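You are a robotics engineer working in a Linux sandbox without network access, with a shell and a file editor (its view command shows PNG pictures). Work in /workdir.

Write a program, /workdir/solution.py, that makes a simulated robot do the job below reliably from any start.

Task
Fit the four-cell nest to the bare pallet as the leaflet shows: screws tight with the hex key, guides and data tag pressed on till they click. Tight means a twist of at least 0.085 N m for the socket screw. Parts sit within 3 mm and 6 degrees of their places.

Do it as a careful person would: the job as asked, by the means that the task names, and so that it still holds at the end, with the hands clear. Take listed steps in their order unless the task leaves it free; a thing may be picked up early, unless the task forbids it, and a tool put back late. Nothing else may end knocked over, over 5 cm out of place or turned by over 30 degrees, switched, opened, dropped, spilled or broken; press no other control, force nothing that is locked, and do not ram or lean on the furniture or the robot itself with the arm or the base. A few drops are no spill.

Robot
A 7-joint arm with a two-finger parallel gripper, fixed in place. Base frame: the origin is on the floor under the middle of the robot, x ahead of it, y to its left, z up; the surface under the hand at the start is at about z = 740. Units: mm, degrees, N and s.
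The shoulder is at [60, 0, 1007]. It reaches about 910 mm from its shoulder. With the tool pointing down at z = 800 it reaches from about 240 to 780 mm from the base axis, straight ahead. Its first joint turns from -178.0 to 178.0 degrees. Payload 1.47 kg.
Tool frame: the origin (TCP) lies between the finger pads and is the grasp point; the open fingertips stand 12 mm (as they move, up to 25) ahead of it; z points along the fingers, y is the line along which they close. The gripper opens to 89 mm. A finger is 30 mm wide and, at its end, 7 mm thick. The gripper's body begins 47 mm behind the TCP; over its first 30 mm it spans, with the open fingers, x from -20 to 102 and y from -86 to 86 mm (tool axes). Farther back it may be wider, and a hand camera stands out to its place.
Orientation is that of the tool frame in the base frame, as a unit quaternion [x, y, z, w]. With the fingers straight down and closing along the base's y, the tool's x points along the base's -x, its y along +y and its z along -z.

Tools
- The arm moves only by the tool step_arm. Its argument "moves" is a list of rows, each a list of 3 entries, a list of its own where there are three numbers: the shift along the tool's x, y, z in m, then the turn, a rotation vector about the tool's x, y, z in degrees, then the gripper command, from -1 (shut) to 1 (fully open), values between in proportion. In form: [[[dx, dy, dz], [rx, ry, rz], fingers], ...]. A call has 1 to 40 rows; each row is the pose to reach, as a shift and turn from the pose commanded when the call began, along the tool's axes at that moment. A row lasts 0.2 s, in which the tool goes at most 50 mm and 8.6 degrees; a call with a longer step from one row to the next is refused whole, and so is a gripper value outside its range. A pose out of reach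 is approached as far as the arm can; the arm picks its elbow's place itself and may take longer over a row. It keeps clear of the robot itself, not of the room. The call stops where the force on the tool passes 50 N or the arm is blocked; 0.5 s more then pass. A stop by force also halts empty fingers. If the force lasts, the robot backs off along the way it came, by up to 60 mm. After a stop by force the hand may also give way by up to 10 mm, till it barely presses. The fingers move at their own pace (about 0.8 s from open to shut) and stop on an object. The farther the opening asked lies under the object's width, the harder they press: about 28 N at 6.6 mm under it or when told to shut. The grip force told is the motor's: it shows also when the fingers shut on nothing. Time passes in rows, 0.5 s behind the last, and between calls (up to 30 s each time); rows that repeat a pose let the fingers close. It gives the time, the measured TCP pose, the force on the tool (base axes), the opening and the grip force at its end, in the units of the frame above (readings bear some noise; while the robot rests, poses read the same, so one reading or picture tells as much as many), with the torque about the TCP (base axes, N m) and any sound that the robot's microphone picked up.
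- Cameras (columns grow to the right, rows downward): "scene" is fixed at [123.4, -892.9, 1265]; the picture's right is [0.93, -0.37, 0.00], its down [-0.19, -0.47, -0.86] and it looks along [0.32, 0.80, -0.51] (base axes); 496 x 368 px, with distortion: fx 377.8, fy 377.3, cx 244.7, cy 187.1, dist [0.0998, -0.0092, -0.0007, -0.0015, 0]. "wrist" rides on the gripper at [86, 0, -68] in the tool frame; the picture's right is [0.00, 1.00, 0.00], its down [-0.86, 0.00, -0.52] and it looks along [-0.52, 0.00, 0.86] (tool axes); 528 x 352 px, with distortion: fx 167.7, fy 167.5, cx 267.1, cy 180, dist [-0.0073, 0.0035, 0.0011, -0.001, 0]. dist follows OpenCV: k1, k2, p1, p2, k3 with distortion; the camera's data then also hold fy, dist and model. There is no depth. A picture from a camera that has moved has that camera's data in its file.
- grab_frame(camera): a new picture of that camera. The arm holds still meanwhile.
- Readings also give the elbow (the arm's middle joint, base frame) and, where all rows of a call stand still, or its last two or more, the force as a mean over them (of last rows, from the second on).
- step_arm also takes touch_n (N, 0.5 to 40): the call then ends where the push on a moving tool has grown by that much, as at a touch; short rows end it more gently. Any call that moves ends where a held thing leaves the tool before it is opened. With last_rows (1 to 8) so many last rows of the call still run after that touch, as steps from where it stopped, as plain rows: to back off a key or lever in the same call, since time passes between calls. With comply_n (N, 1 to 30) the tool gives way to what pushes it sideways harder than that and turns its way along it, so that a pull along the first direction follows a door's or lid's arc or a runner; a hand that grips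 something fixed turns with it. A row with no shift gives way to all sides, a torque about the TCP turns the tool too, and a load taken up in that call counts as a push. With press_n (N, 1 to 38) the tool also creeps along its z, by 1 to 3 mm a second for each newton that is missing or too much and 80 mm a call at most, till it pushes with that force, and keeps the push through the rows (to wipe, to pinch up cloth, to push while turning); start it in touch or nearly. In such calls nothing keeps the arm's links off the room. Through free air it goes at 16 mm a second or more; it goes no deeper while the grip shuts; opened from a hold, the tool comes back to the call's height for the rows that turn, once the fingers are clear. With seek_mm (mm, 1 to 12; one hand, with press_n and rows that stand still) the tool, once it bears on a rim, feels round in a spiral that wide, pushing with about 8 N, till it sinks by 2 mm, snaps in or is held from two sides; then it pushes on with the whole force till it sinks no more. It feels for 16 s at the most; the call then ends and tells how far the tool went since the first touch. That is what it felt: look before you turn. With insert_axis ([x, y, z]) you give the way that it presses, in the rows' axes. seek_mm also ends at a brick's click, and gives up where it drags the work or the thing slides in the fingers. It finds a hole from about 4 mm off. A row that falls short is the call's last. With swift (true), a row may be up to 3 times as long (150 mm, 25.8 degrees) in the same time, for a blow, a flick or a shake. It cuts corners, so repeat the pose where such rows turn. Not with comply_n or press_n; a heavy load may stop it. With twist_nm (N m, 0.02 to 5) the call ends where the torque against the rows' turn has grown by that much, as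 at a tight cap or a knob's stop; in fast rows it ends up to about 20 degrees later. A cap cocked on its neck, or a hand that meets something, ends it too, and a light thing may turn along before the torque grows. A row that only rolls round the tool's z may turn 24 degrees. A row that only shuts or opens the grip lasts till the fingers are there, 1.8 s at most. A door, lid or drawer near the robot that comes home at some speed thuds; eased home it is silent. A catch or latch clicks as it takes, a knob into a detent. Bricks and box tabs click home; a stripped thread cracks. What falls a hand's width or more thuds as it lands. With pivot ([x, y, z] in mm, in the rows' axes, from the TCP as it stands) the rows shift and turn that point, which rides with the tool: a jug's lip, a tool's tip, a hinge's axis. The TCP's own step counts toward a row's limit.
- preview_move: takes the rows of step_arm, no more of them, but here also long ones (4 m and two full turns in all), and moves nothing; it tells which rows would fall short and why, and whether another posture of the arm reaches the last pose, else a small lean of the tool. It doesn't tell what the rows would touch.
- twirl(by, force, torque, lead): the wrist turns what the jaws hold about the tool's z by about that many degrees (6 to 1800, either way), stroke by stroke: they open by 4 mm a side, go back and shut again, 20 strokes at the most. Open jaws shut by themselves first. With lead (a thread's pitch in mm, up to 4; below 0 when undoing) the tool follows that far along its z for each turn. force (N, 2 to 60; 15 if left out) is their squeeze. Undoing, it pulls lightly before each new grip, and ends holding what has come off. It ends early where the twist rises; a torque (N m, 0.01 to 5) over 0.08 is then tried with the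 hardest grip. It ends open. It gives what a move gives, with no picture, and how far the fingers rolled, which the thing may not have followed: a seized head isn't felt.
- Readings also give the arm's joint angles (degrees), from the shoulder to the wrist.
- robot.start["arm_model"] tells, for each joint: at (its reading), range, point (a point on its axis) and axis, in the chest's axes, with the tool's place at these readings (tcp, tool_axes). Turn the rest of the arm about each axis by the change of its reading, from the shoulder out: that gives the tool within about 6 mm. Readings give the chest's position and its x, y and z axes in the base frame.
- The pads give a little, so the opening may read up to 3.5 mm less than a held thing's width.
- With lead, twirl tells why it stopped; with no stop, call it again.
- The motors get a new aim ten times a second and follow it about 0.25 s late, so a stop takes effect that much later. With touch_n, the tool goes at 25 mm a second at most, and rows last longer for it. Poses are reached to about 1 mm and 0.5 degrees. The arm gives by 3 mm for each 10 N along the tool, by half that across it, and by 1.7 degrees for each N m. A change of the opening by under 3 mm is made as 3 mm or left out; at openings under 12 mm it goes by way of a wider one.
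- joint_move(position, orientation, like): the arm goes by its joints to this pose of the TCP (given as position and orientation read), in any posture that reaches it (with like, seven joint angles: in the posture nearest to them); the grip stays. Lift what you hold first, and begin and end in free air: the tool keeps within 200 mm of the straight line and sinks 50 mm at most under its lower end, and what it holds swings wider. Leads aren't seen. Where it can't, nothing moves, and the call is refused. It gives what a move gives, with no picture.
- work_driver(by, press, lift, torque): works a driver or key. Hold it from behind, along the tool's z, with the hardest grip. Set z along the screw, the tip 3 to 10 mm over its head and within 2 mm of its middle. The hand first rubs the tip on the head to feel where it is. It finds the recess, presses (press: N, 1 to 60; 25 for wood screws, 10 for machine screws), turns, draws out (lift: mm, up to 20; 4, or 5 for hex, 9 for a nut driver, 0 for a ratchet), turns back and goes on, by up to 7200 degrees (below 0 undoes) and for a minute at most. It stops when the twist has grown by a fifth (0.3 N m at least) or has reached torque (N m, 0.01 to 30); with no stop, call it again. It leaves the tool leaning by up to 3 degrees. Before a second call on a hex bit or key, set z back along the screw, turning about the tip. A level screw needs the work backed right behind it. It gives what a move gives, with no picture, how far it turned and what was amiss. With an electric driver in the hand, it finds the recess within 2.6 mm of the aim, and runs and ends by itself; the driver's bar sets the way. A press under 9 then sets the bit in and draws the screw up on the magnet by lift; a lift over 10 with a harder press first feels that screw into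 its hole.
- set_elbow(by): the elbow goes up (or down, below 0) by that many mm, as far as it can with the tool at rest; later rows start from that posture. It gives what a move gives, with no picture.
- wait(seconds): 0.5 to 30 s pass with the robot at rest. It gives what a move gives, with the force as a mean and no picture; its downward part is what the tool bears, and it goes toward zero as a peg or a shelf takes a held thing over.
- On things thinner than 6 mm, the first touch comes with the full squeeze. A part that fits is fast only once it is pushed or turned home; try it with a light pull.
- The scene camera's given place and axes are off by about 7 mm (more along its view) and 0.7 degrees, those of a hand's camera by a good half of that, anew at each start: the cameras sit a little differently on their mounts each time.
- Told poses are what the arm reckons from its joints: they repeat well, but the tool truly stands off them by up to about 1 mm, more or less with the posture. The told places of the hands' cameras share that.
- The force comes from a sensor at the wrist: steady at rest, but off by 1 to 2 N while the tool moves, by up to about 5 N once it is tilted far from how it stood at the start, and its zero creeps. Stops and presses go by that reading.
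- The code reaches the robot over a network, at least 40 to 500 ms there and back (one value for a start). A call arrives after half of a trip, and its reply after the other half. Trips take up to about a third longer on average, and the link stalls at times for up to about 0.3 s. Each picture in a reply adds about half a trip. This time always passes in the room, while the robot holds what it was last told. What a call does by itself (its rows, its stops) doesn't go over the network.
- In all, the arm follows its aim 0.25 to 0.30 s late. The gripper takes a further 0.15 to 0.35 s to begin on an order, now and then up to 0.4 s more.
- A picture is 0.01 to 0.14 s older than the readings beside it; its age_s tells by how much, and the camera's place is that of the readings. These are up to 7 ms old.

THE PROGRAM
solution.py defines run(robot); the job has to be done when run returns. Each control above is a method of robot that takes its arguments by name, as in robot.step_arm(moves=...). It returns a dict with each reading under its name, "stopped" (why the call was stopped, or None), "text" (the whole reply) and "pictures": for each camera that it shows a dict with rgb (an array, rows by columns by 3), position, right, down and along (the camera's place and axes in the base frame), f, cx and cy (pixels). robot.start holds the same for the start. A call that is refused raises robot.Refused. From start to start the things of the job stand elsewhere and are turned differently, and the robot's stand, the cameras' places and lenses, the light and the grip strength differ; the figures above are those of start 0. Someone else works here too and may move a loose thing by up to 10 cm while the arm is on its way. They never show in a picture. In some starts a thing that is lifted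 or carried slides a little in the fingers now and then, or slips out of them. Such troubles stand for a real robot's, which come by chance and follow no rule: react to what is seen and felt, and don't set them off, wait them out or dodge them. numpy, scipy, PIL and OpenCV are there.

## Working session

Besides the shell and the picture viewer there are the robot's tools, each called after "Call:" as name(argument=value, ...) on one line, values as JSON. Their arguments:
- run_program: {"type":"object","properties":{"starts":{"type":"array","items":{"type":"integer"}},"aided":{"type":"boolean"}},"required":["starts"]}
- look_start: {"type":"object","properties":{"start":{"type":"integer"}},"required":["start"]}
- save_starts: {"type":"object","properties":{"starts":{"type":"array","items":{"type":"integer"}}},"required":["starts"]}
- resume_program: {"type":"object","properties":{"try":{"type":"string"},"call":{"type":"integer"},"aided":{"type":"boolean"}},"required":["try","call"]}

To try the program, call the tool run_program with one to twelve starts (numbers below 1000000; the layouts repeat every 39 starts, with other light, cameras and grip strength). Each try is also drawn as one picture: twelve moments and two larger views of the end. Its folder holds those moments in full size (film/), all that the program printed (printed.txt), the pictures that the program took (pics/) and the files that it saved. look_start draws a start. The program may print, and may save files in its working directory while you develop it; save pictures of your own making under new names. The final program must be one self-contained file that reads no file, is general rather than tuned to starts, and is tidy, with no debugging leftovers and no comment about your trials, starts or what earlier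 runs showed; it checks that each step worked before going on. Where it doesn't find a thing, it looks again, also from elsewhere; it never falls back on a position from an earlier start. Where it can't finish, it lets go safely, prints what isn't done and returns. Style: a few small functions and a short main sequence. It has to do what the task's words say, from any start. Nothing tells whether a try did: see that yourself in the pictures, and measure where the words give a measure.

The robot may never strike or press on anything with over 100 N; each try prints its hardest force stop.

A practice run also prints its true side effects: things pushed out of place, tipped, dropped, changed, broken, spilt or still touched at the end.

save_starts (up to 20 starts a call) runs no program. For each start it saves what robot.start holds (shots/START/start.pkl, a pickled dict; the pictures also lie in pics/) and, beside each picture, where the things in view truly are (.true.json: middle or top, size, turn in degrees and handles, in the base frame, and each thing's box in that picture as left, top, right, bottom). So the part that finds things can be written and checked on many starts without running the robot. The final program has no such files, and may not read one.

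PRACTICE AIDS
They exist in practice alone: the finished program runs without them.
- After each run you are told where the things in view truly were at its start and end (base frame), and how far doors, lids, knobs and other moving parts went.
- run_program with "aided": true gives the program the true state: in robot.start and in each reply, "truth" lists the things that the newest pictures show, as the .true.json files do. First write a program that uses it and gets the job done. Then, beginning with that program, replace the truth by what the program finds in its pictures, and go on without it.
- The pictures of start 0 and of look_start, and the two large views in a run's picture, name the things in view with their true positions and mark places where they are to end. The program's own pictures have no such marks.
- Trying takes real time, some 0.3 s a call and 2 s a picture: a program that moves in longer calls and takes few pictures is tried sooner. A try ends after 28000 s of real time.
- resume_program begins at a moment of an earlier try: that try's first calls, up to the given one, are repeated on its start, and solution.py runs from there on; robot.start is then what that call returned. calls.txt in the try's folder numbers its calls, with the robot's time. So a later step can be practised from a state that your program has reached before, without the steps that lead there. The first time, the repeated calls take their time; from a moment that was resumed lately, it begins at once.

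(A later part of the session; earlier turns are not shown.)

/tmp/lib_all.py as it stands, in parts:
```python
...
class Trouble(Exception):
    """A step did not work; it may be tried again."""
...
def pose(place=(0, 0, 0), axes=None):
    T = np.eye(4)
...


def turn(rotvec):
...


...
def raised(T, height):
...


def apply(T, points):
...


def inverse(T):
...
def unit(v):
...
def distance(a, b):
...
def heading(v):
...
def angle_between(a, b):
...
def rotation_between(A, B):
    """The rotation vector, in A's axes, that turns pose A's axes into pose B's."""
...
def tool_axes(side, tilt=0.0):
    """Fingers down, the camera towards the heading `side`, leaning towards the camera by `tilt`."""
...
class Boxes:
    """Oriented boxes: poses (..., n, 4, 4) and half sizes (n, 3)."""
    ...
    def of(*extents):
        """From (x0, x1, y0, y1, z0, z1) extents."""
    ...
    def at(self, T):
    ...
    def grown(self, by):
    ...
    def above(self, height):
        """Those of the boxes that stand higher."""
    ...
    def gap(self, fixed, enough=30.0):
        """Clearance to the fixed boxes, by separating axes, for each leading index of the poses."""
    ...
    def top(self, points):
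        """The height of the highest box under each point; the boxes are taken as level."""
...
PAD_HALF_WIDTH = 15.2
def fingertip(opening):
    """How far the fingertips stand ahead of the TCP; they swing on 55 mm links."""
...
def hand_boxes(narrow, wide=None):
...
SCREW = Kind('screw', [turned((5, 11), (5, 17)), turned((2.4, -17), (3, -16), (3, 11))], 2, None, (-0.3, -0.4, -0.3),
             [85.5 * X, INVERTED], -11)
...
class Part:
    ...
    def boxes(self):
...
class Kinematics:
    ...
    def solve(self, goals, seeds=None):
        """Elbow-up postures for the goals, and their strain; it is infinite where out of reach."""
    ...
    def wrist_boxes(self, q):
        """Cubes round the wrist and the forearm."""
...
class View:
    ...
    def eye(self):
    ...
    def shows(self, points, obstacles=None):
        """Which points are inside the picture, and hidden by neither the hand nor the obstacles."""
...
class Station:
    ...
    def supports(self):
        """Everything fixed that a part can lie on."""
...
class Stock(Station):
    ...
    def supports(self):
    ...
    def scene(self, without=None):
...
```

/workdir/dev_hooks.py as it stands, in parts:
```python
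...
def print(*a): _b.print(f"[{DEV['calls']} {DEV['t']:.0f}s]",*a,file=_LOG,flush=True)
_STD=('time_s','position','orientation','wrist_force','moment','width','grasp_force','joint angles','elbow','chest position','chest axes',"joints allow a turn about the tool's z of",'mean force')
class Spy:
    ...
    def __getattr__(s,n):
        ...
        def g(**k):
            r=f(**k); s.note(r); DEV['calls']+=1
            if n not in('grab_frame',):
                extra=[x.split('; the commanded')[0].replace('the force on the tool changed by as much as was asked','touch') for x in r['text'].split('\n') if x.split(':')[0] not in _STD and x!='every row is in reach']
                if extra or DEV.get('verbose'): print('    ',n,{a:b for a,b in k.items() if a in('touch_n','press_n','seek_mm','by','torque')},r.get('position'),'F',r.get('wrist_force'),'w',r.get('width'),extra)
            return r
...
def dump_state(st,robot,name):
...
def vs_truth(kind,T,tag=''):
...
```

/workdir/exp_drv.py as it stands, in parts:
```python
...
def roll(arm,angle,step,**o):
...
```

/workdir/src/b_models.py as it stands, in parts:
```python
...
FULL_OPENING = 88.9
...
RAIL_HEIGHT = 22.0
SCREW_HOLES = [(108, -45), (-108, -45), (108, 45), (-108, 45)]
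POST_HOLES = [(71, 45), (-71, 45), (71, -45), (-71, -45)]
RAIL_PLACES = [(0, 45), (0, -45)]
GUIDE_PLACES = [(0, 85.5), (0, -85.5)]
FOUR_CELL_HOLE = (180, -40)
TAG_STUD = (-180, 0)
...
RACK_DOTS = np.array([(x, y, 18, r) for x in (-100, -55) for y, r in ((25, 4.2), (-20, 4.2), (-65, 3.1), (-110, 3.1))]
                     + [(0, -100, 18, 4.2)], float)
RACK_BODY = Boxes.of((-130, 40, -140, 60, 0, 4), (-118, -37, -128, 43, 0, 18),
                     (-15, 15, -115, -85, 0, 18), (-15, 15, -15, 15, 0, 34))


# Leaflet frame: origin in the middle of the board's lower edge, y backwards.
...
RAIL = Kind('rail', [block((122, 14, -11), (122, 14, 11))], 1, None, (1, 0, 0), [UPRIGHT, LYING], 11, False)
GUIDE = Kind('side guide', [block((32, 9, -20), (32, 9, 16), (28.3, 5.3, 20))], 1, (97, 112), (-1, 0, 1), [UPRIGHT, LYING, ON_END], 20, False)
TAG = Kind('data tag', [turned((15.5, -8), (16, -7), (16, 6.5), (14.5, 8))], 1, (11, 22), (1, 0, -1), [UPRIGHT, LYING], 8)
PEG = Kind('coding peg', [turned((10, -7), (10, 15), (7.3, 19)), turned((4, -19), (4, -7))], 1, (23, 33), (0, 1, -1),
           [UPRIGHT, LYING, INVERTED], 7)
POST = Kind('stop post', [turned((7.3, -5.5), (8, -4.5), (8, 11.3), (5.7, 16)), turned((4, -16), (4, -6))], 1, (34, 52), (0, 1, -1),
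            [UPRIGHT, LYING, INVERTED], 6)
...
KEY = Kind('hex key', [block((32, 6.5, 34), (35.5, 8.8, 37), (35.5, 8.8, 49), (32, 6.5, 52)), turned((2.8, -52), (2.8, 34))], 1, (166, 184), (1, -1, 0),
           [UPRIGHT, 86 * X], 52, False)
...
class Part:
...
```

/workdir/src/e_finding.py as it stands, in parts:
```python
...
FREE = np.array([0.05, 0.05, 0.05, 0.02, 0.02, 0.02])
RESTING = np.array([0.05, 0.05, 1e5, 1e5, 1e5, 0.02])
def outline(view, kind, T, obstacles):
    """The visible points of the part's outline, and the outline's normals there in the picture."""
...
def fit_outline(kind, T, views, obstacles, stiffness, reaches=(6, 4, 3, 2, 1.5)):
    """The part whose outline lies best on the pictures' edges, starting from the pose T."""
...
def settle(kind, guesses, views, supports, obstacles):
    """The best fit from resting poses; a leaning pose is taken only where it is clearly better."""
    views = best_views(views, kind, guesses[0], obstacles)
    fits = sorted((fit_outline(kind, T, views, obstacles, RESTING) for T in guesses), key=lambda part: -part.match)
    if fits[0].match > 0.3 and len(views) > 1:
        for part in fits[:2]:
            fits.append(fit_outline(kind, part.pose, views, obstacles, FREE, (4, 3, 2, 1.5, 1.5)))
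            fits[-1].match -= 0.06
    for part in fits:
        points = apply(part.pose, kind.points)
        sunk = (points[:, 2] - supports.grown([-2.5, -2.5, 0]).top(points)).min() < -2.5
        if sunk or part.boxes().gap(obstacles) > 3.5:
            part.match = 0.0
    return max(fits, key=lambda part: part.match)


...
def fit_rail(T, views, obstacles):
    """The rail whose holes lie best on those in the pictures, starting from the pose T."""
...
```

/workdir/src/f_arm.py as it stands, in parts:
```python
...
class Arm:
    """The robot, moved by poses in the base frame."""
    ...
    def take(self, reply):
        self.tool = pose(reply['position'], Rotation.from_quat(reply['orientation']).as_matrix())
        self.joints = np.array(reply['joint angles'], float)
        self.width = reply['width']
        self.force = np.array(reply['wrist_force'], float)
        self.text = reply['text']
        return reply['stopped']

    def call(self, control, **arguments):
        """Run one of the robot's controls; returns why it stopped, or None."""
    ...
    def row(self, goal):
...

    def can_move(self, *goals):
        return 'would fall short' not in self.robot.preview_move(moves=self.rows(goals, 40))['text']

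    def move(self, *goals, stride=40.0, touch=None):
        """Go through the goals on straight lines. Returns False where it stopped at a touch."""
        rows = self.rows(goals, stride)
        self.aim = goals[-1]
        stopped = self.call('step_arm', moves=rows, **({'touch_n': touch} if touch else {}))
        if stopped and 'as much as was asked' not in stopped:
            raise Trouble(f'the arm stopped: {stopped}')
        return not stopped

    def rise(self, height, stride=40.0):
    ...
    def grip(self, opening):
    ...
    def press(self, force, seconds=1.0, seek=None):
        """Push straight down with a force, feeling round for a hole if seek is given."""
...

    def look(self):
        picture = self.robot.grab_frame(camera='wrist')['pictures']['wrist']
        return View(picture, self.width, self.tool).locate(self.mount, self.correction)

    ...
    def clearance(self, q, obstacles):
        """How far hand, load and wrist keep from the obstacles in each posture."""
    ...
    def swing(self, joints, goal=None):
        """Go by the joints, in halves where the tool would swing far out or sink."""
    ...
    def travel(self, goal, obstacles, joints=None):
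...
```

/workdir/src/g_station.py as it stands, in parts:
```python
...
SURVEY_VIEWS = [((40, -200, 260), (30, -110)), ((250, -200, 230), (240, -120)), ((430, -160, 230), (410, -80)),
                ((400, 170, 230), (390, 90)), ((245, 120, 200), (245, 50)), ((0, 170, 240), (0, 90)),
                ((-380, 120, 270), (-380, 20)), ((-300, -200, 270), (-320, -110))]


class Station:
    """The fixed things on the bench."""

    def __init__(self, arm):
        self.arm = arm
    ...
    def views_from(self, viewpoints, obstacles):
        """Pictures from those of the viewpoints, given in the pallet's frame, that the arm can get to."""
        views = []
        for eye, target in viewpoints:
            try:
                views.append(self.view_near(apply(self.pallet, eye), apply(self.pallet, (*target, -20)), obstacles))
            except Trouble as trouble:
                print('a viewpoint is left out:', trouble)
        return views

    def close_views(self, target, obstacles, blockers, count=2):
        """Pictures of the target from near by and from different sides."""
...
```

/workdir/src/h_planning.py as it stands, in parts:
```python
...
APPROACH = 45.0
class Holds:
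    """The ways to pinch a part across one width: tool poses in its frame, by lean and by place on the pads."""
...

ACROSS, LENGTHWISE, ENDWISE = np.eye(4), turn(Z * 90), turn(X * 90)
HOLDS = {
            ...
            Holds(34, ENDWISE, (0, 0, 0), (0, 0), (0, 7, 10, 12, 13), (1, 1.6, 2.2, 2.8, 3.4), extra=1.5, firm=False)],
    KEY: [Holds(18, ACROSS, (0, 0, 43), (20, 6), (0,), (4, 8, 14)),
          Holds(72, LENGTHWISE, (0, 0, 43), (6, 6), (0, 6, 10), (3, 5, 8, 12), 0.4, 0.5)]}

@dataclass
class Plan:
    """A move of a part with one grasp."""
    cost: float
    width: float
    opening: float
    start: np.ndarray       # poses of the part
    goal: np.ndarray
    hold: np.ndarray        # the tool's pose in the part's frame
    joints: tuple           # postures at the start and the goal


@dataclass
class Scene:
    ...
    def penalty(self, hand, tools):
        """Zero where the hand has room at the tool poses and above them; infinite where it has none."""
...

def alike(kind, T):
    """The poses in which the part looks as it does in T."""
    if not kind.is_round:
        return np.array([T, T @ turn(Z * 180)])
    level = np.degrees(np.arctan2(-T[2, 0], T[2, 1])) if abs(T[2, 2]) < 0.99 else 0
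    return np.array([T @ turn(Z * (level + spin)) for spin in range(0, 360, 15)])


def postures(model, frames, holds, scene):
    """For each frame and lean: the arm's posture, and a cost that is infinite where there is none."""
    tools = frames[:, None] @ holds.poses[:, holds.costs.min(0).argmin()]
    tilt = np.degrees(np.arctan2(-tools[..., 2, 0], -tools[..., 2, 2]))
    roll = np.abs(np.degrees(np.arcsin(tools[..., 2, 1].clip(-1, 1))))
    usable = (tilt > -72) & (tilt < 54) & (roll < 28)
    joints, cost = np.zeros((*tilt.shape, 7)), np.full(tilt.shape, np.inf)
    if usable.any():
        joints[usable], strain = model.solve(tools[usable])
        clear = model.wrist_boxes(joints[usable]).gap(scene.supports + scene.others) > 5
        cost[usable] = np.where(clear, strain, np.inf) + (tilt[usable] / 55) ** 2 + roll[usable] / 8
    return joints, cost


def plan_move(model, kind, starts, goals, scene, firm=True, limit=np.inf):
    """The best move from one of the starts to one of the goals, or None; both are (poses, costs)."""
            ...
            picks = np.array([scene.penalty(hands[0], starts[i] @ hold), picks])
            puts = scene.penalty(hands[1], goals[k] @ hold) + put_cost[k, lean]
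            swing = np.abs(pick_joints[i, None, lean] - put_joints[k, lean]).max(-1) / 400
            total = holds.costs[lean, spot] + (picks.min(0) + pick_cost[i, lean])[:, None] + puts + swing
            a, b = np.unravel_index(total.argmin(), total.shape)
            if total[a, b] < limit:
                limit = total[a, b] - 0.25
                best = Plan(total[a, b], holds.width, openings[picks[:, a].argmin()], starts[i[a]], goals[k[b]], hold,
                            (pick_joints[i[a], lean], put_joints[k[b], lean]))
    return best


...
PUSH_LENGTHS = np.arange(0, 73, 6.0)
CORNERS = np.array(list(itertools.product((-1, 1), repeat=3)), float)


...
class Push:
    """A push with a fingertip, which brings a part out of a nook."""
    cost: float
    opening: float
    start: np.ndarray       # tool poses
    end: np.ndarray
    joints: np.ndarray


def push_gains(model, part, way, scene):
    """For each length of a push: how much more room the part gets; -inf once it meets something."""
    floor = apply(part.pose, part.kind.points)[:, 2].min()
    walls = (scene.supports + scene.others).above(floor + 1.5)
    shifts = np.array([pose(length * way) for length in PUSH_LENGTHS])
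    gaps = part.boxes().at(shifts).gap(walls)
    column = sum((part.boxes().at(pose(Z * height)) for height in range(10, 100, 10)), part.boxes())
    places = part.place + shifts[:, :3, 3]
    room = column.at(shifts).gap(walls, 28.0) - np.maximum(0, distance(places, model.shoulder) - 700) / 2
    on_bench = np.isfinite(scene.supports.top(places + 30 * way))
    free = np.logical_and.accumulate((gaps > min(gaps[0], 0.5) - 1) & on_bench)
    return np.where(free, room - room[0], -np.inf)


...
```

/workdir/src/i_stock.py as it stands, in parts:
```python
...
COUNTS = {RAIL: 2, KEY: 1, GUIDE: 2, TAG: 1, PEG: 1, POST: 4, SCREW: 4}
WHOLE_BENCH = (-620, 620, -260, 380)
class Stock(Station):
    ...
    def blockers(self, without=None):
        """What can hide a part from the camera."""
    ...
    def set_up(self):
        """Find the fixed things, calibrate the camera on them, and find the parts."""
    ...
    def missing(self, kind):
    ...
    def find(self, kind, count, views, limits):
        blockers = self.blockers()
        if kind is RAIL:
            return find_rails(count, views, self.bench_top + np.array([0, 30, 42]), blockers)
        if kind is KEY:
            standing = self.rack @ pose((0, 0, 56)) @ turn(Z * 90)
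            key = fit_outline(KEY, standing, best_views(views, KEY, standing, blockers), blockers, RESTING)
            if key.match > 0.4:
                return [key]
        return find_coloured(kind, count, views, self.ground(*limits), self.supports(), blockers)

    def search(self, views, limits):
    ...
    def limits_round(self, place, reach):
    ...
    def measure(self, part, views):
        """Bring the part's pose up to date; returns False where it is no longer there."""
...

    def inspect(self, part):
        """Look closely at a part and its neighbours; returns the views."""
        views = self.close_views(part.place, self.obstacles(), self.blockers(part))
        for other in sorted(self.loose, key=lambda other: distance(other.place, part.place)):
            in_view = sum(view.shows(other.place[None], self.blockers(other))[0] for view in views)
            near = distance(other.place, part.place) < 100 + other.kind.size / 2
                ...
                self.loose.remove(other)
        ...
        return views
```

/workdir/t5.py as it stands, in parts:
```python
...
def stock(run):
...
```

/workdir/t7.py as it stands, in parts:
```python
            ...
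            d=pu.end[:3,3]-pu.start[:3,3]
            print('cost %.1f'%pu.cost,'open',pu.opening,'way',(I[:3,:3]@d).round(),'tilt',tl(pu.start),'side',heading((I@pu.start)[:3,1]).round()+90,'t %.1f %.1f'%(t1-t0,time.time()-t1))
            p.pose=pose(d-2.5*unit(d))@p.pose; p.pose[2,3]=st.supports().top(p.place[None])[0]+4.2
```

```bash
cd /workdir && python3 - <<'E'
p='/workdir/src/h_planning.py'; s=open(p).read()
a=s.index('def push_gains')
s=s[:a]+'''def push_worth(model, part, way, scene):
    """For each length of a push: how much room it wins for the part; -inf once the part meets something."""
    floor = apply(part.pose, part.kind.points)[:, 2].min()
    walls = (scene.supports + scene.others).above(floor + 1.5)
    shifts = np.array([pose(length * way) for length in PUSH_LENGTHS])
    places = part.place + shifts[:, :3, 3]
    column = sum((part.boxes().at(pose(Z * height)) for height in range(10, 100, 10)), part.boxes())
    room = column.at(shifts).gap(walls, 28.0) - np.maximum(0, distance(places, model.shoulder) - 700) / 2
    gaps = part.boxes().at(shifts).gap(walls)
    free = (gaps > min(gaps[0], 0.5) - 1) & np.isfinite(scene.supports.top(places + 30 * way))
    worth = room - room[0] + np.minimum(PUSH_LENGTHS, 36) / 10 - PUSH_LENGTHS / 30
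    return np.where(np.logical_and.accumulate(free) & (PUSH_LENGTHS > 10), worth, -np.inf)


def fingertip_corners(T, opening):
    """The lowest corners of the hand when it is turned like T."""
    corners = np.array([(x, side * y, fingertip(opening)) for side in (-1, 1) for y in (opening / 2, opening / 2 + 7)
                        for x in (-PAD_HALF_WIDTH, PAD_HALF_WIDTH)])
    corners = apply(T, corners)
    return corners[corners[:, 2] < corners[:, 2].min() + 5]


def push_starts(part, way, opening, turns, on_shank):
    """Tool poses with a fingertip behind the part or on a screw's shank, and how badly they bear on it."""
    points = apply(part.pose, part.kind.points) - part.place
    aside = np.cross(Z, way)
    poses, costs = [], []
    for T in turns:
        tip = fingertip_corners(T, opening)
        left, right, front = (tip @ aside).min(), (tip @ aside).max(), (tip @ way).max()
        if on_shank:
            spot = apply(part.pose, (0, 0, 2)) + 3 * Z - front * way
        else:
            overhang = 6 * max(0, T[:3, 2] @ way / T[2, 2])
            spot = part.place + (points[:, 2].min() + 1.2) * Z + ((points @ way).min() - front - overhang - 2.5) * way
        for offset in np.linspace(left + 1, right - 1, 5):
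            poses.append(pose(spot - offset * aside - tip[:, 2].min() * Z) @ T)
            costs.append(8 / (2 + min(offset - left, right - offset)))
    return np.array(poses), np.array(costs)


def plan_push(model, part, yaw, scene):
    """The push that gives the part most room, or None. Edges near by are taken to run along yaw."""
    sides = yaw + np.arange(0, 360, 22.5)
    ways = [(turn(Z * side)[:3, 0], False) for side in sides]
    if part.kind is SCREW and abs(part.pose[2, 2]) < 0.5:
        ways.append((unit(part.pose[:3, 2] * [1, 1, 0]), True))
    worths = [push_worth(model, part, way, scene) + np.random.uniform(-1, 1) for way, _ in ways]
    best, obstacles = Push(np.inf, 0, None, None, None, False), scene.supports + scene.others
    for k in sorted(range(len(ways)), key=lambda k: -worths[k].max()):
        way, on_shank = ways[k]
        for opening, rolls in ((0, (0,)), (50, (-16, 16))):
            if 3 - worths[k].max() + opening / 50 >= best.cost:
                break
            turns = [tool_axes(side, tilt) @ turn(X * roll) for side in sides for tilt in (0, -25, 25, -40, -55) for roll in rolls]
            hand = hand_boxes(opening)
            tools, costs = push_starts(part, way, opening, turns, on_shank)
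            costs += scene.penalty(hand, tools) + opening / 50 + angle_between(tools[:, :3, 2], -Z) / 25
            tools, costs = tools[np.isfinite(costs)], costs[np.isfinite(costs)]
            if len(tools):
                paths = np.array([pose((length + 3) * way) for length in PUSH_LENGTHS]) @ tools[:, None]
                free = hand.at(paths.reshape(-1, 4, 4)).gap(obstacles.grown([1, 1, 0]), 1.0).reshape(paths.shape[:2]) > 0
                worth = np.where(np.logical_and.accumulate(free, 1), worths[k], -np.inf)
                ends = paths[np.arange(len(paths)), worth.argmax(1)]
                joints, strain = model.solve(raised(tools, APPROACH))
                costs += strain + model.solve(tools, joints)[1] + model.solve(ends, joints)[1] - worth.max(1)
                costs[model.wrist_boxes(joints).gap(obstacles, 80.0) < 10] = np.inf
                i = costs.argmin()
                if costs[i] < best.cost:
                    best = Push(costs[i], opening, tools[i], ends[i], joints[i], on_shank)
    return best if np.isfinite(best.cost) else None


'''
s=s.replace('''    joints: np.ndarray

''','''    joints: np.ndarray
    on_shank: bool          # the fingertip draws a screw along by the underside of its head

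''').replace("CORNERS = np.array(list(itertools.product((-1, 1), repeat=3)), float)\n","")
open(p,'w').write(s)
E
sed -i "s/'open',pu.opening,/'open',pu.opening,'shank',pu.on_shank,/" t7.py; python3 t7.py runs/009_start{0,1,2,3,4,6}
```

```text
runs/009_start0 [422.  -0. -22.] ax 102.0 d 722.0 cost -16.9 open 0 shank False way [ -0. -39.   0.] tilt -55 side 113.0 t 1.2 0.5
      now ok
runs/009_start1 [373. 191. -27.] ax 112.0 d 834.0 NO PUSH
runs/009_start1 [432.  45. -25.] ax -129.0 d 757.0 NO PUSH
runs/009_start2 [254.  86. -26.] ax -113.0 d 632.0 cost -24.7 open 0 shank False way [24. 58.  0.] tilt -40 side 90.0 t 1.2 0.4
      now ok
runs/009_start3 [ 306. -112.  -24.] ax -25.0 d 511.0 cost -22.8 open 0 shank True way [ 68. -32.   0.] tilt 25 side 158.0 t 1.3 0.7
      now ok
runs/009_start4 [259. -98. -24.] ax 149.0 d 534.0 cost 0.4 open 0 shank False way [ 10. -25.   0.] tilt 0 side 90.0 t 1.3 1.8
runs/009_start4 [ 269. -120.  -26.] ax 149.0 d 518.0 cost -2.6 open 0 shank True way [-33.  20.   0.] tilt 0 side 90.0 t 1.3 0.9
runs/009_start4 [ 238. -101.  -26.] ax 149.0 d 528.0 NO PUSH
runs/009_start4 [359. -66. -22.] ax -94.0 d 588.0 cost -11.8 open 50 shank True way [ -5. -69.   0.] tilt 0 side 270.0 t 1.2 0.5
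      now ok
runs/009_start6 [242. -10. -26.] ax 55.0 d 589.0 cost -1.7 open 0 shank False way [ 0. 39.  0.] tilt 0 side 90.0 t 1.2 0.4
runs/009_start6 [242.  27. -26.] ax 55.0 d 619.0 cost -3.9 open 0 shank False way [ 0. 63.  0.] tilt 0 side 90.0 t 1.2 0.4
runs/009_start6 [242.  87. -26.] ax 55.0 d 672.0 cost -9.3 open 0 shank False way [20. 47.  0.] tilt -25 side 45.0 t 1.1 0.1
```

```bash
cd /workdir && python3 - <<'E'
p='/workdir/src/h_planning.py'; s=open(p).read()
a=s.index('def fingertip_corners'); b=s.index('def plan_push')
s=s[:a]+'''def push_starts(part, way, opening, turns, on_shank):
    """Tool poses with a fingertip behind the part or on a screw's shank, and how badly they bear on it."""
    points = apply(part.pose, part.kind.points) - part.place
    fingers = np.array(list(itertools.product(np.linspace(-1, 1, 7) * PAD_HALF_WIDTH,
                                              np.outer((-1, 1), (opening / 2, opening / 2 + 7)).ravel(),
                                              fingertip(opening) - np.arange(0, 20, 2.5))))
    aside = np.cross(Z, way)
    poses, costs = [], []
    for T in turns:
        tip = apply(T, fingers)
        lowest = tip[:, 2].min()
        across, front = tip[tip[:, 2] < lowest + 5] @ aside, (tip[tip[:, 2] < lowest + 9] @ way).max()
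        if on_shank:
            spot = apply(part.pose, (0, 0, 6)) + 3 * Z - front * way
        else:
            spot = part.place + (points[:, 2].min() + 1.2) * Z + ((points @ way).min() - front - 2.5) * way
        for offset in np.linspace(across.min() + 1, across.max() - 1, 5):
            poses.append(pose(spot - offset * aside - lowest * Z) @ T)
            costs.append(8 / (2 + min(offset - across.min(), across.max() - offset)))
    return np.array(poses), np.array(costs)


'''+s[b:]
open(p,'w').write(s)
E
python3 t7.py runs/009_start{4,6}; cat > t8.py <<'E'
from t5 import *
S,V,st=stock('runs/009_start1'); m=st.arm.model; I=inverse(st.pallet)
p=min([p for p in st.loose if p.kind is SCREW],key=lambda p:distance(apply(I,p.place),(373,191,-27)))
sc=st.scene(p); print(p.place,apply(I,st.leaflet[:3,3]))
sides=heading(st.pallet[:3,0])+np.arange(0,360,22.5)
for side in sides:
    way=turn(Z*side)[:3,0]; w=push_worth(m,p,way,sc)
    turns=[tool_axes(s,t) for s in sides for t in (0,-25,25,-40,-55)]
    T,c=push_starts(p,way,0,turns,False); pen=sc.penalty(hand_boxes(0),T); q,s=m.solve(T)
    print(round(side),w.max().round(1),np.isfinite(pen).sum(),np.isfinite(s).sum(),np.isfinite(s+pen).sum(),np.isfinite(m.solve(raised(T,45))[1]).sum())
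E
python3 t8.py
```

```text
runs/009_start4 [259. -98. -24.] ax 149.0 d 534.0 cost -1.0 open 0 shank False way [ 13. -30.   0.] tilt 25 side 135.0 t 1.3 0.7
runs/009_start4 [ 271. -126.  -26.] ax 149.0 d 514.0 cost -2.0 open 0 shank True way [-33.  20.   0.] tilt 0 side 90.0 t 1.3 1.2
      now ok
runs/009_start4 [359. -66. -22.] ax -94.0 d 588.0 cost -10.6 open 50 shank False way [ -0. -69.   0.] tilt 26 side -83.0 t 1.2 0.3
      now ok
runs/009_start6 [242. -10. -26.] ax 55.0 d 589.0 cost -1.9 open 0 shank False way [ -0. -39.   0.] tilt 0 side 90.0 t 1.3 0.3
runs/009_start6 [242. -46. -26.] ax 55.0 d 559.0 cost -1.8 open 0 shank False way [ -0. -39.   0.] tilt 0 side 90.0 t 1.3 0.4
runs/009_start6 [242. -83. -26.] ax 55.0 d 530.0 cost -20.9 open 0 shank False way [  0. -69.   0.] tilt 0 side 90.0 t 1.3 0.3
[ 731.68 -418.04  742.68] [114. 170. -30.]
-90 -2.2 0 97 0 98
-68 -3.8 0 99 0 100
-45 -4.7 0 112 0 114
-23 -4.8 0 120 0 120
0 -4.1 0 110 0 110
22 -2.5 0 102 0 102
45 -0.5 0 96 0 98
67 4.3 0 74 0 83
90 9.3 0 61 0 70
112 16.1 0 60 0 65
135 24.1 0 42 0 50
157 34.7 0 40 0 40
180 29.6 0 40 0 42
202 20.0 0 54 0 58
225 7.5 0 73 0 74
247 -0.2 0 90 0 92
```

```bash
cd /workdir && python3 - <<'E'
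p='/workdir/src/e_finding.py'; s=open(p).read()
old=s[s.index("        points = apply(part.pose, kind.points)\n        sunk"):s.index("    return max(fits, key=lambda part: part.match)")]
s=s.replace(old,'''        may_be_in_hole = part.pose[2, 2] > 0.85
        points = apply(part.pose, kind.solids[0] if may_be_in_hole else kind.points)
        sunk = (supports.grown([-2.5, -2.5, 0]).top(points) - points[:, 2]).max()
        if sunk > 2.5 or part.boxes().gap(obstacles) > 3.5:
            part.match = 0.0
        part.pose = raised(part.pose, max(0.0, sunk))
''')
open(p,'w').write(s)

p='/workdir/src/h_planning.py'; s=open(p).read()
old=s[s.index("    KEY: [Holds(18"):s.index("\n\n@dataclass\nclass Plan")]
s=s.replace(old,'''    KEY: [Holds(18, axes, (0, 0, 43), (20, 6), (0,), (4, 8, 14)) for axes in (ACROSS, ACROSS @ REVERSED)]
         + [Holds(72, axes, (0, 0, 43), (6, 6), (0, 6, 10), (3, 5, 8, 12), 0.4, 0.5)
            for axes in (LENGTHWISE, LENGTHWISE @ REVERSED)]}
''')
s=s.replace("ACROSS, LENGTHWISE, ENDWISE = np.eye(4), turn(Z * 90), turn(X * 90)","ACROSS, LENGTHWISE, ENDWISE, REVERSED = np.eye(4), turn(Z * 90), turn(X * 90), turn(Z * 180)")
old=s[s.index("def alike"):s.index("def postures")]
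s=s.replace(old,'''def alike(kind, T, step=15):
    """The poses that are as good as T for the part. The key is to end turned as it began."""
    if not kind.is_round:
        return np.array([T] if kind is KEY else [T, T @ REVERSED])
    level = np.degrees(np.arctan2(-T[2, 0], T[2, 1])) if abs(T[2, 2]) < 0.99 else 0
    return np.array([T @ turn(Z * (level + spin)) for spin in range(0, 360, step)])


''')
open(p,'w').write(s)

p='/workdir/src/f_arm.py'; s=open(p).read()
s=s.replace("        self.text = reply['text']\n","        self.twist = reply['moment'][2]\n        self.text = reply['text']\n")
old=s[s.index("    def can_move"):s.index("    def move(")]
s=s.replace(old,'')
s=s.replace('''    def look(self):''','''    def roll(self, angle, step, wait=0, **options):
        """Turn about the tool's z, by step degrees a row, after so many rows of waiting."""
        turns = np.r_[np.zeros(wait), np.linspace(0, angle, int(abs(angle) / step) + 2)[1:]]
        shut = self.row(self.aim)[2]
        stopped = self.call('step_arm', moves=[[[0, 0, 0], [0, 0, float(by)], shut] for by in turns], **options)
        self.aim = self.tool
        return stopped

    def look(self):''')
open(p,'w').write(s)

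p='/workdir/src/i_stock.py'; s=open(p).read()
a=s.index("    def inspect(self")
s=s[:a]+'''    def look_round(self, place, blockers):
        """Look closely at a place, and bring what is known of the parts there up to date."""
        views = self.close_views(place, self.obstacles(), blockers)
        for part in sorted(self.loose, key=lambda part: distance(part.place, place)):
            in_view = all(view.shows(part.place[None], self.blockers(part))[0] for view in views)
            away = distance(part.place, place)
            if (away < 1 or in_view and away < 100 + part.kind.size / 2) and not self.measure(part, views):
                self.loose.remove(part)
        self.search(views, self.limits_round(place, 220))

    def inspect(self, part):
        """The part as it lies now; where it has gone, the nearest of its kind is looked at."""
        for _ in range(3):
            self.look_round(part.place, self.blockers(part))
            if part in self.loose:
                return part
            place, others = part.place, [other for other in self.loose if other.kind is part.kind]
            part = min(others, key=lambda other: distance(other.place, place), default=None)
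            if part is None or distance(part.place, place) > 150:
                self.look_for_missing(place)
                break
        raise Trouble('it is no longer where it was seen')

    def look_for_missing(self, first_place, kind=None):
        """Look round a place; for a kind, go on over the whole bench till a part of it is found."""
        wanted = list(COUNTS) if kind is None else [kind]
        before = sum(map(self.missing, wanted))
        x, y, _ = apply(inverse(self.pallet), first_place)
        near = [((x + dx, y + dy, 230), (x + dx / 2, y + dy / 2)) for dx, dy in ((-80, -80), (80, -80), (0, 60))]
        rounds = [near] if kind is None else [near, NOOK_VIEWS, SURVEY_VIEWS, FURTHER_VIEWS]
        views = []
        for viewpoints in rounds:
            if sum(map(self.missing, wanted)) == before > 0:
                views = views[-8:] + self.views_from(viewpoints, self.obstacles())
                self.search(views[-len(viewpoints):], WHOLE_BENCH)


'''
s=s.replace("""        views = []
        for viewpoints in rounds:
            if sum(map(self.missing, wanted)) == before > 0:
                views = views[-8:] + self.views_from(viewpoints, self.obstacles())
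                self.search(views[-len(viewpoints):], WHOLE_BENCH)
""","""        for viewpoints in rounds:
            if sum(map(self.missing, wanted)) == before > 0:
                self.search(self.views_from(viewpoints, self.obstacles()), WHOLE_BENCH)
""")
s=s.replace('''        blockers = self.blockers()
        if kind is RAIL:''','''        blockers = self.blockers()
        if not views:
            return []
        if kind is RAIL:''')
s=s.replace('''            standing = self.rack @ pose((0, 0, 56)) @ turn(Z * 90)
''','''            standing = self.rack @ KEY_STAND
''')
open(p,'w').write(s)

p='/workdir/src/b_models.py'; s=open(p).read()
s=s.replace('''(-15, 15, -15, 15, 0, 34))
''','''(-15, 15, -15, 15, 0, 34))
KEY_STAND = pose((0, 0, 56)) @ turn(Z * 90)
''')
open(p,'w').write(s)

p='/workdir/src/g_station.py'; s=open(p).read()
s=s.replace('''((-300, -200, 270), (-320, -110))]
''','''((-300, -200, 270), (-320, -110))]
NOOK_VIEWS = [((362, -110, 150), (364, -60)), ((366, -20, 190), (364, -40)), ((245, -80, 170), (245, -40)),
              ((245, 20, 170), (245, 50)), ((460, 0, 190), (420, 10)), ((340, 120, 170), (350, 80))]
FURTHER_VIEWS = [((x, y, 200), (x, y + 30)) for x, y in
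                 ((500, -200), (300, -220), (100, -220), (-100, -220), (-300, -220), (-500, -200), (-500, 0), (-500, 200),
                  (-300, 200), (-260, 0), (-120, 140), (0, -40), (120, 140), (300, 220), (500, 200), (540, 0))]
''')
open(p,'w').write(s)
E
cat > src/j_handling.py <<'E'
# ---------------------------------------------------------------- handling a part

class Handler(Stock):
    """The single actions on parts."""

    def __init__(self, arm):
        super().__init__(arm)
        self.taken_by = None    # the plan by which the held part was taken

    def hover(self, tool, joints, height=APPROACH):
        """Go to a pose above the tool pose, in a posture like the given one."""
        above = raised(tool, height)
        (joints,), (strain,) = self.arm.model.solve(above, joints)
        if not np.isfinite(strain):
            raise Trouble('the pose is out of reach')
        self.arm.travel(above, self.obstacles(), joints)

    def feel_down(self, tool, beyond):
        """Go down to the tool pose and a little beyond; returns how far above it something was touched, or None."""
        arm = self.arm
        if arm.aim[2, 3] > tool[2, 3] + 9 and not arm.move(raised(tool, 5), stride=5, touch=4):
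            return arm.tool[2, 3] - tool[2, 3]
        return None if arm.move(raised(tool, -beyond), stride=1.5, touch=2) else arm.tool[2, 3] - tool[2, 3]

    def reach_down(self, tool):
        """Bring the empty hand down to a pose; fingertips that go close to the ground feel for it."""
        arm = self.arm
        drops = np.arange(0, 3, 0.1)
        sunk = hand_boxes(arm.opening).at(np.array([raised(tool, -drop) for drop in drops])).gap(self.supports()) < 0
        room = drops[sunk.argmax()] if sunk.any() else None
        touched = self.feel_down(tool, 0 if room is None else room + 2)
        if touched is not None and touched > (1.5 if room is None else 2.5 - room):
            raise Trouble('something is in the way of the fingers')
        if room is not None:
            arm.move(tool if touched is None else raised(tool, touched + room))

    def fit_near(self, part, views, stiffness=RESTING):
        """The part as the views show it close to its pose."""
        if part.kind is RAIL:
            return fit_rail(part.pose, views, self.blockers(part))
        return fit_outline(part.kind, part.pose, views, self.blockers(part), stiffness, (4, 3, 2, 1.5))

    def take(self, part, plan):
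        arm = self.arm
        tool = plan.start @ plan.hold
        self.hover(tool, plan.joints[0])
        arm.grip(plan.opening)
        view = arm.look()
        seen = self.fit_near(part, [view])
        in_view = len(outline(view, part.kind, part.pose, self.blockers(part))[0]) > 30
        if in_view and (seen.match < 0.25 or seen.match > 0.5 and distance(seen.place, part.place) > 3):
            raise Trouble(f'the {part.kind.name} has moved')
        self.reach_down(tool)
        arm.grip(0)
        if not -(2.5 if plan.firm else 5) < arm.width - plan.width < 2.5:
            arm.grip(plan.opening)
            raise Trouble(f'the {part.kind.name} is not properly between the fingers')
        self.loose.remove(part)
        self.taken_by, arm.load, arm.held_width = plan, Part(part.kind, inverse(plan.hold)), arm.width
        arm.move(raised(tool, APPROACH), stride=20)

    def let_go(self):
        arm = self.arm
        arm.load = None
        arm.grip(min(arm.width + 8, FULL_OPENING))
        arm.rise(APPROACH, stride=15)

    def lay_down(self, goal, joints):
        """Put the held part down in a resting pose."""
        arm = self.arm
        kind, tool = arm.load.kind, goal @ self.taken_by.hold
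        self.hover(tool, joints)
        self.feel_down(tool, 3)
        self.loose.append(Part(kind, goal))
        self.let_go()

    def insert(self, goal, joints, entry):
        """Lower the held part to its goal; it meets its holes or pins by entry above that."""
        arm = self.arm
        tool = goal @ inverse(arm.load.pose)
        self.hover(tool, joints, max(APPROACH, entry + 25))
        self.check_hold()
        tool = goal @ inverse(arm.load.pose)
        arm.move(raised(tool, entry + 14))
        left = self.feel_down(raised(tool, entry), 3)
        if left is None:
            left = None if arm.move(raised(tool, -1.5), stride=2.5, touch=3) else arm.tool[2, 3] - tool[2, 3]
        else:
            left += entry
        if left is not None and left > 2.5:
            arm.press(10, seek=4)
        arm.press(8)
        if arm.tool[2, 3] - tool[2, 3] > max(3, entry - 3):
            raise Trouble(f'the {arm.load.kind.name} does not go in')
        self.let_go()

    def check_hold(self):
        """Notice where the held part has slid in the fingers."""

    def press_home(self, part, force):
        """Press on the top of a part with shut fingers. Returns whether it clicked."""
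        arm = self.arm
        top = apply(part.pose, (0, 0, part.kind.points[:, 2].max()))
        turns = np.array([tool_axes(side, tilt) for side in range(0, 360, 30) for tilt in (0, -20)])
        tools = pose(top) @ turns @ pose((0, 0, -fingertip(0)))
        joints, strain = arm.model.solve(raised(tools, APPROACH))
        costs = (strain + self.scene(part).penalty(hand_boxes(0, arm.width), tools) + angle_between(tools[:, :3, 2], -Z) / 4
                 + np.abs(joints - arm.joints).max(1) / 100)
        i = costs.argmin()
        if not np.isfinite(costs[i]):
            raise Trouble(f'the top of the {part.kind.name} is out of reach')
        self.hover(tools[i], joints[i])
        arm.grip(0)
        arm.move(raised(tools[i], 16))
        self.feel_down(tools[i], 3)
        arm.press(force, 2.4)
        clicked = 'click' in arm.text
        arm.rise(APPROACH)
        return clicked

    def shove(self, part, push):
        arm = self.arm
        self.hover(push.start, push.joints)
        arm.grip(push.opening)
        touched = self.feel_down(push.start, 4)
        if touched is not None and touched > 3:
            raise Trouble('something is in the way of the fingers')
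        height = (touched or 0) + (-1.2 if push.on_shank else 1.2 * (touched is not None))
        arm.move(raised(push.start, height))
        arm.move(raised(push.end, height), stride=5, touch=10)
        way = (arm.tool[:3, 3] - push.start[:3, 3]) * [1, 1, 0]
        part.pose = pose(way * max(0, 1 - 3 / np.linalg.norm(way))) @ part.pose
        arm.move(raised(pose(-2 * unit(way)) @ arm.aim, 2), raised(arm.aim, APPROACH), stride=20)


E
cat > src/k_job.py <<'E'
# ---------------------------------------------------------------- the job

ATTEMPTS = 12
SCREW_RISE = 5.0        # how far a screw stands up before it is turned in
STROKE = 307.0          # five flats of the key, and its play in the socket
FIRST_ROLL = -160.0     # the wrist's angle at the start of a stroke
TIGHT = 0.15            # N m
STAGING_SPOTS = [(-165, -70), (-165, 70), (150, -85), (150, 85)]
SPARE_SPOTS = [(x, y) for x in (-290, -370) for y in (-130, -40, 50)] + [(x, -185) for x in range(-200, 401, 100)]


@dataclass(eq=False)
class Slot:
    """A place where a part belongs."""
    kind: Kind
    pose: np.ndarray
    entry: float            # how far above it the part meets its holes or pins
    clicks: bool = False

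    def goals(self):
        """Poses to let the part go in, and their costs; a screw may slide down the rest of the way."""
        heights = {0: 0.0, 7: 0.2, 11: 0.5, 15: 1.2} if self.kind is SCREW else {0: 0.0}
        poses = [alike(self.kind, raised(self.pose, height)) for height in heights]
        return np.vstack(poses), np.repeat(list(heights.values()), len(poses[0]))

    def holds(self, part, within=2.0):
        along = 2 if self.kind.is_round else 0
        return (part.kind is self.kind and part.match > 0.45 and distance(part.place, self.pose[:3, 3]) < within
                and part.pose[2, 2] > 0.995 and abs(part.pose[:3, along] @ self.pose[:3, along]) > 0.995)


class Job(Handler):

    def slots(self, kind, spots, level, entry, clicks=False):
        return [Slot(kind, self.pallet @ pose((x, y, level + kind.seat)), entry, clicks) for x, y in spots]

    def persist(self, step, *arguments):
        """Repeat a step till it tells that it is done."""
        for _ in range(ATTEMPTS):
            try:
                if step(*arguments):
                    return
            except Trouble as trouble:
                print('trying again:', trouble)
                self.recover(trouble)
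        raise Trouble('it did not work in many attempts')

    def recover(self, trouble):
        """Empty the hand, get it clear, and find what has been dropped."""
        arm = self.arm
        place = arm.tool[:3, 3]
        try:
            if arm.clearance(arm.joints[None], self.obstacles())[0] < 20:
                arm.rise(APPROACH, stride=15)
            if arm.load is not None:
                self.lay_down(self.taken_by.start, self.taken_by.joints[0])
            elif isinstance(trouble, Dropped):
                self.look_for_missing(place)
        except Trouble as further:
            print('while recovering:', further)

    def resting_poses(self, part, spots):
        """Poses in which the part can be laid down on those of the spots that are free."""
        places = apply(self.pallet, [(x, y, 0) for x, y in spots])
        places[:, 2] = self.supports().top(places)
        reach = part.kind.size / 2 + 12
        room = Boxes.of((-reach, reach, -reach, reach, 1.5, 50))
        frames = [pose(place, self.pallet[:3, :3]) for place in places]
        frames = [T for T in frames if room.at(T).gap(self.obstacles(part)) > 0.5]
        rests = [rest for rest in part.kind.rests if rest[2, 2] > -0.5 and not (part.kind is KEY and rest[2, 2] > 0.5)]
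        return np.reshape([alike(part.kind, T @ turn(Z * yaw) @ rest, 180)
                           for T in frames for yaw in range(0, 360, 30) for rest in rests], (-1, 4, 4))

    def plan(self, part, goals, **options):
        return plan_move(self.arm.model, part.kind, (alike(part.kind, part.pose), 0), goals, self.scene(part), **options)

    def move_part(self, part, plan):
        self.take(part, plan)
        self.lay_down(plan.goal, plan.joints[1])

    def stage(self, part, slot):
        """Lay the part down so that it can be taken to its slot from there. Returns whether there was a way."""
        poses = self.resting_poses(part, STAGING_SPOTS + SPARE_SPOTS[:3])
        plan = self.plan(part, (poses, 0), firm=False) if len(poses) else None
        for _ in range(3 if plan else 0):
            onward = plan_move(self.arm.model, part.kind, (poses, 0), slot.goals(), self.scene(part))
            better = onward and self.plan(part, (alike(part.kind, onward.start), 0), firm=False)
            if onward is None or better:
                plan = better or plan
                break
            poses = poses[np.abs(poses[:, 2, :3] @ onward.start[2, :3]) < 0.9]
            if not len(poses):
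                break
        if plan:
            self.move_part(part, plan)
        return plan is not None

    def clear_away(self, part):
        """Move a part that is in the way to a spare spot. Returns whether there was a way."""
        if part.kind is KEY:
            holes = [self.rack @ pose((x, y, 0)) @ KEY_STAND for x, y, _, radius in RACK_DOTS if radius < 3.5]
            self.persist(self.advance, Slot(KEY, holes[1], 14))
            return True
        part = self.inspect(part)
        poses = self.resting_poses(part, SPARE_SPOTS)
        plan = self.plan(part, (poses, 0), firm=False) if len(poses) else None
        if plan:
            self.move_part(part, plan)
        return plan is not None

    def rearrange(self, part, slot):
        """Do one thing towards being able to take the part to its slot."""
        if self.stage(part, slot):
            return
        push = plan_push(self.arm.model, part, heading(self.pallet[:3, 0]), self.scene(part))
        if push is not None:
            return self.shove(part, push)
        neighbours = [(other.boxes().gap(part.boxes(), 90.0), other) for other in self.loose if other is not part]
        for gap, other in sorted(neighbours, key=lambda pair: pair[0]):
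            if gap < 90 and self.clear_away(other):
                return
        raise Trouble(f'there is no way to take the {part.kind.name}')

    def choose(self, slot):
        """The loose part that is easiest to take to the slot."""
        parts = [part for part in self.loose if part.kind is slot.kind]
        best, limit = parts[np.random.randint(len(parts))], np.inf
        for part in parts if len(parts) > 1 else []:
            plan = self.plan(part, slot.goals(), limit=limit)
            if plan is not None:
                best, limit = part, plan.cost
        return best

    def advance(self, slot):
        """Do one thing towards filling the slot. Returns whether it is filled."""
        kind = slot.kind
        for part in self.loose:
            if slot.holds(part):
                return self.settle_in(slot, part)
        room = kind.boxes.at(slot.pose).grown(2) + kind.boxes.at(raised(slot.pose, slot.entry)).grown(2)
        for part in self.loose:
            if part.kind is not kind and part.boxes().gap(room) < 0:
                return self.clear_away(part) and False
        if not any(part.kind is kind for part in self.loose):
            self.look_for_missing(slot.pose[:3, 3], kind)
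            return False
        in_slot = [part for part in self.loose if part.kind is kind and part.boxes().gap(room) < 0]
        part = self.inspect(in_slot[0] if in_slot else self.choose(slot))
        plan = self.plan(part, slot.goals())
        if plan is None:
            self.rearrange(part, slot)
            return False
        self.take(part, plan)
        self.insert(plan.goal, plan.joints[1], slot.entry - (plan.goal[2, 3] - slot.pose[2, 3]))
        return self.settle_in(slot, None)

    def is_filled(self, slot, part, views):
        seen = self.fit_near(part, views)
        return slot.holds(seen)

    def settle_in(self, slot, known):
        """Press the part in the slot home where it needs that, and see that it sits there."""
        arm = self.arm
        part = Part(slot.kind, slot.pose)
        self.loose = [other for other in self.loose if other is not known] + [part]
        if slot.clicks:
            self.press_home(part, 35)
            arm.grip(FULL_OPENING)
        if not self.is_filled(slot, part, [arm.look()]):
            views = self.close_views(part.place, self.obstacles(), self.blockers(part))
            if not self.is_filled(slot, part, views):
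                self.look_round(part.place, self.blockers(part))
                return False
        if slot.kind is not KEY:
            self.loose.remove(part)
            self.fitted.append(part)
        return True

    def fit(self, slot):
        self.persist(self.advance, slot)

    def take_key(self):
        """Take the key from its stand, deep in the fingers and in line with them."""
        stand = Slot(KEY, self.rack @ KEY_STAND, 30)
        self.fit(stand)
        key = next(part for part in self.loose if part.kind is KEY)
        holds = np.array([pose((0, 0, 21 + fingertip(18))) @ tool_axes(side) for side in (0, 180)])
        joints, strain = self.arm.model.solve(raised(stand.pose @ holds, APPROACH))
        i = np.argmin(strain + self.scene(key).penalty(hand_boxes(18, 33), stand.pose @ holds))
        self.take(key, Plan(0, 18, 33, stand.pose, stand.pose, holds[i], (joints[i], joints[i]), True))

    def put_key_back(self):
        self.insert(self.taken_by.goal, self.taken_by.joints[1], 30)
        self.loose.append(Part(KEY, self.taken_by.goal))

    def drive(self, screw):
        """Turn a screw in with the held key, stroke by stroke, till it is tight."""
        arm = self.arm
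        reach = apply(arm.load.pose, (0, 0, -52))[2]
        tool = pose(apply(screw.pose, (0, 0, 17)) + reach * Z) @ tool_axes(0)
        (joints,), _ = arm.model.solve(raised(tool, 20))
        tool = tool @ turn(Z * (FIRST_ROLL - joints[6]))
        joints[6] = FIRST_ROLL
        self.hover(tool, joints, 22)
        free_twist, wait = arm.twist, 9
        for stroke in range(14):
            stopped = arm.roll(STROKE, 24, wait, press_n=6, twist_nm=TIGHT)
            print('stroke', stroke, arm.tool[:3, 3] - tool[:3, 3], arm.force)
            for _ in range(3 if stopped else 0):
                arm.roll(10, 3, press_n=6)
                print('twist', arm.twist - free_twist, arm.tool[:3, 3] - tool[:3, 3])
                if arm.twist - free_twist > TIGHT:
                    arm.roll(-8, 8)
                    arm.rise(25, stride=10)
                    return
            height, wait = arm.tool[2, 3] - tool[2, 3] + 9, 3
            arm.rise(12, stride=7)
            arm.swing(joints, raised(tool, height))
        raise Trouble('the screw does not get tight')

    def tighten(self, screws):
        """Tighten the screws that are left in the list. Returns whether all are tight and the key is back."""
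        if screws:
            self.take_key()
            while screws:
                self.drive(screws[0])
                screws[0].pose = raised(screws[0].pose, -SCREW_RISE)
                screws.pop(0)
            self.put_key_back()
        self.fit(Slot(KEY, self.rack @ KEY_STAND, 30))
        return True


E
cat > src/z_main.py <<'E'
def run(robot):
    job = Job(Arm(robot))
    job.set_up()
    do_job(job)


def do_job(job):
    for slot in job.slots(RAIL, RAIL_PLACES, 0, 12) + job.slots(SCREW, SCREW_HOLES, RAIL_HEIGHT + SCREW_RISE, 23):
        job.fit(slot)
    job.persist(job.tighten, [part for part in job.fitted if part.kind is SCREW])
    for slot in (job.slots(GUIDE, GUIDE_PLACES, 0, 10, True) + job.slots(POST, POST_HOLES, RAIL_HEIGHT, 10)
                 + job.slots(PEG, [FOUR_CELL_HOLE], 0, 12) + job.slots(TAG, [TAG_STUD], 0, 8, True)):
        job.fit(slot)
E
python3 - <<'E'
p='/workdir/src/h_planning.py'; s=open(p).read()
s=s.replace("    joints: tuple           # postures at the start and the goal\n","    joints: tuple           # postures at the start and the goal\n    firm: bool              # whether the hold is good enough for fitting\n")
s=s.replace("(pick_joints[i[a], lean], put_joints[k[b], lean]))","(pick_joints[i[a], lean], put_joints[k[b], lean]), holds.firm)")
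open(p,'w').write(s)
p='/workdir/src/b_models.py'; s=open(p).read()
s=s.replace("SCREW_HOLES = [(108, -45), (-108, -45), (108, 45), (-108, 45)]","SCREW_HOLES = [(108, 45), (-108, 45), (108, -45), (-108, -45)]")
open(p,'w').write(s)
E
cat > dev_trace.py <<'E'

def uv(st,p): return apply(inverse(st.pallet),p).round()
def tl(T): return round(np.degrees(np.arctan2(-T[2,0],-T[2,2])))
def wrap(cls,name,before=None,after=None):
    f=getattr(cls,name)
    def g(self,*a,**k):
        if before: before(self,*a,**k)
        r=f(self,*a,**k)
        if after: after(self,r,*a,**k)
        return r
    setattr(cls,name,g)
def _snap(s,r,slot):
    dump_state(s,s.arm.robot,f"state{DEV['calls']}.pkl"); vs_truth(slot.kind,slot.pose,'DONE')
wrap(Job,'fit',lambda s,slot:print('=== FIT',slot.kind.name,uv(s,slot.pose[:3,3])),_snap)
wrap(Job,'set_up',None,lambda s,r:(dump_state(s,s.arm.robot,'state.pkl'),print('set up',[(p.kind.name[-5:],uv(s,p.place).tolist(),round(p.match,2)) for p in s.loose],'MISSING',{k.name:s.missing(k) for k in COUNTS if s.missing(k)})))
wrap(Job,'take',lambda s,p,pl:print('take',p.kind.name,uv(s,p.place),'m%.2f'%p.match,'cost %.1f'%pl.cost,'w',pl.width,pl.opening,'tilts',tl(pl.start@pl.hold),tl(pl.goal@pl.hold),'to',uv(s,pl.goal[:3,3]),'view',DEV['views']),lambda s,r,p,pl:print('   width',s.arm.width))
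wrap(Job,'shove',lambda s,p,pu:print('SHOVE',p.kind.name,uv(s,p.place),uv(s,pu.end[:3,3])-uv(s,pu.start[:3,3]),pu.on_shank,pu.opening,tl(pu.start)))
wrap(Job,'clear_away',lambda s,p:print('CLEAR',p.kind.name,uv(s,p.place)))
wrap(Job,'look_for_missing',lambda s,*a:print('LOOK FOR',{k.name:s.missing(k) for k in COUNTS if s.missing(k)},'view',DEV['views']),lambda s,r,*a:print('   still missing',{k.name:s.missing(k) for k in COUNTS if s.missing(k)}))
wrap(Job,'fit_near',None,lambda s,r,p,V,*a:print('    near',V[0].index,(r.place-p.place).round(1),'m%.2f'%r.match))
wrap(Job,'feel_down',None,lambda s,r,*a:print('    felt',r if r is None else round(r,1)))
wrap(Arm,'press',lambda s,*a,**k:DEV.update(p0=s.tool[:3,3].copy()),lambda s,r,*a,**k:print('    pressed',a,k,(s.tool[:3,3]-DEV['p0']).round(1),s.force))
def _hold(st):
    arm=st.arm; v=arm.look(); T=v.tool@arm.load.pose; vs_truth(arm.load.kind,T,'hold')
    v.hand=v.hand.grown(-1.5)
    f=fit_rail(T,[v],st.blockers()) if arm.load.kind is RAIL else fit_outline(arm.load.kind,T,[v],st.blockers(),FREE*20,(3,2,1.5))
    print('    inhand fit',v.index,(f.place-T[:3,3]).round(1),rotation_between(T,f.pose).round(1),round(f.match,2),'toolz',v.tool[:3,2])
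    pickle.dump(dict(kind=arm.load.kind.name,load=arm.load.pose,pick=st.taken_by.start@st.taken_by.hold),open(f'hold{v.index:03d}.pkl','wb'))
wrap(Job,'check_hold',_hold)
E
cat > exp_full.py <<'E'
_run=run
def run(robot): _run(Spy(robot))
E
sed -i "s/'mean force')/'mean force','stops so far')/; s/if extra or DEV.get('verbose')/extra=[x for x in extra if not x.endswith(': touch')]\n                if extra or DEV.get('verbose')/" dev_hooks.py
./build.sh dev_trace.py exp_full.py
```

```text
1816 solution.py
```

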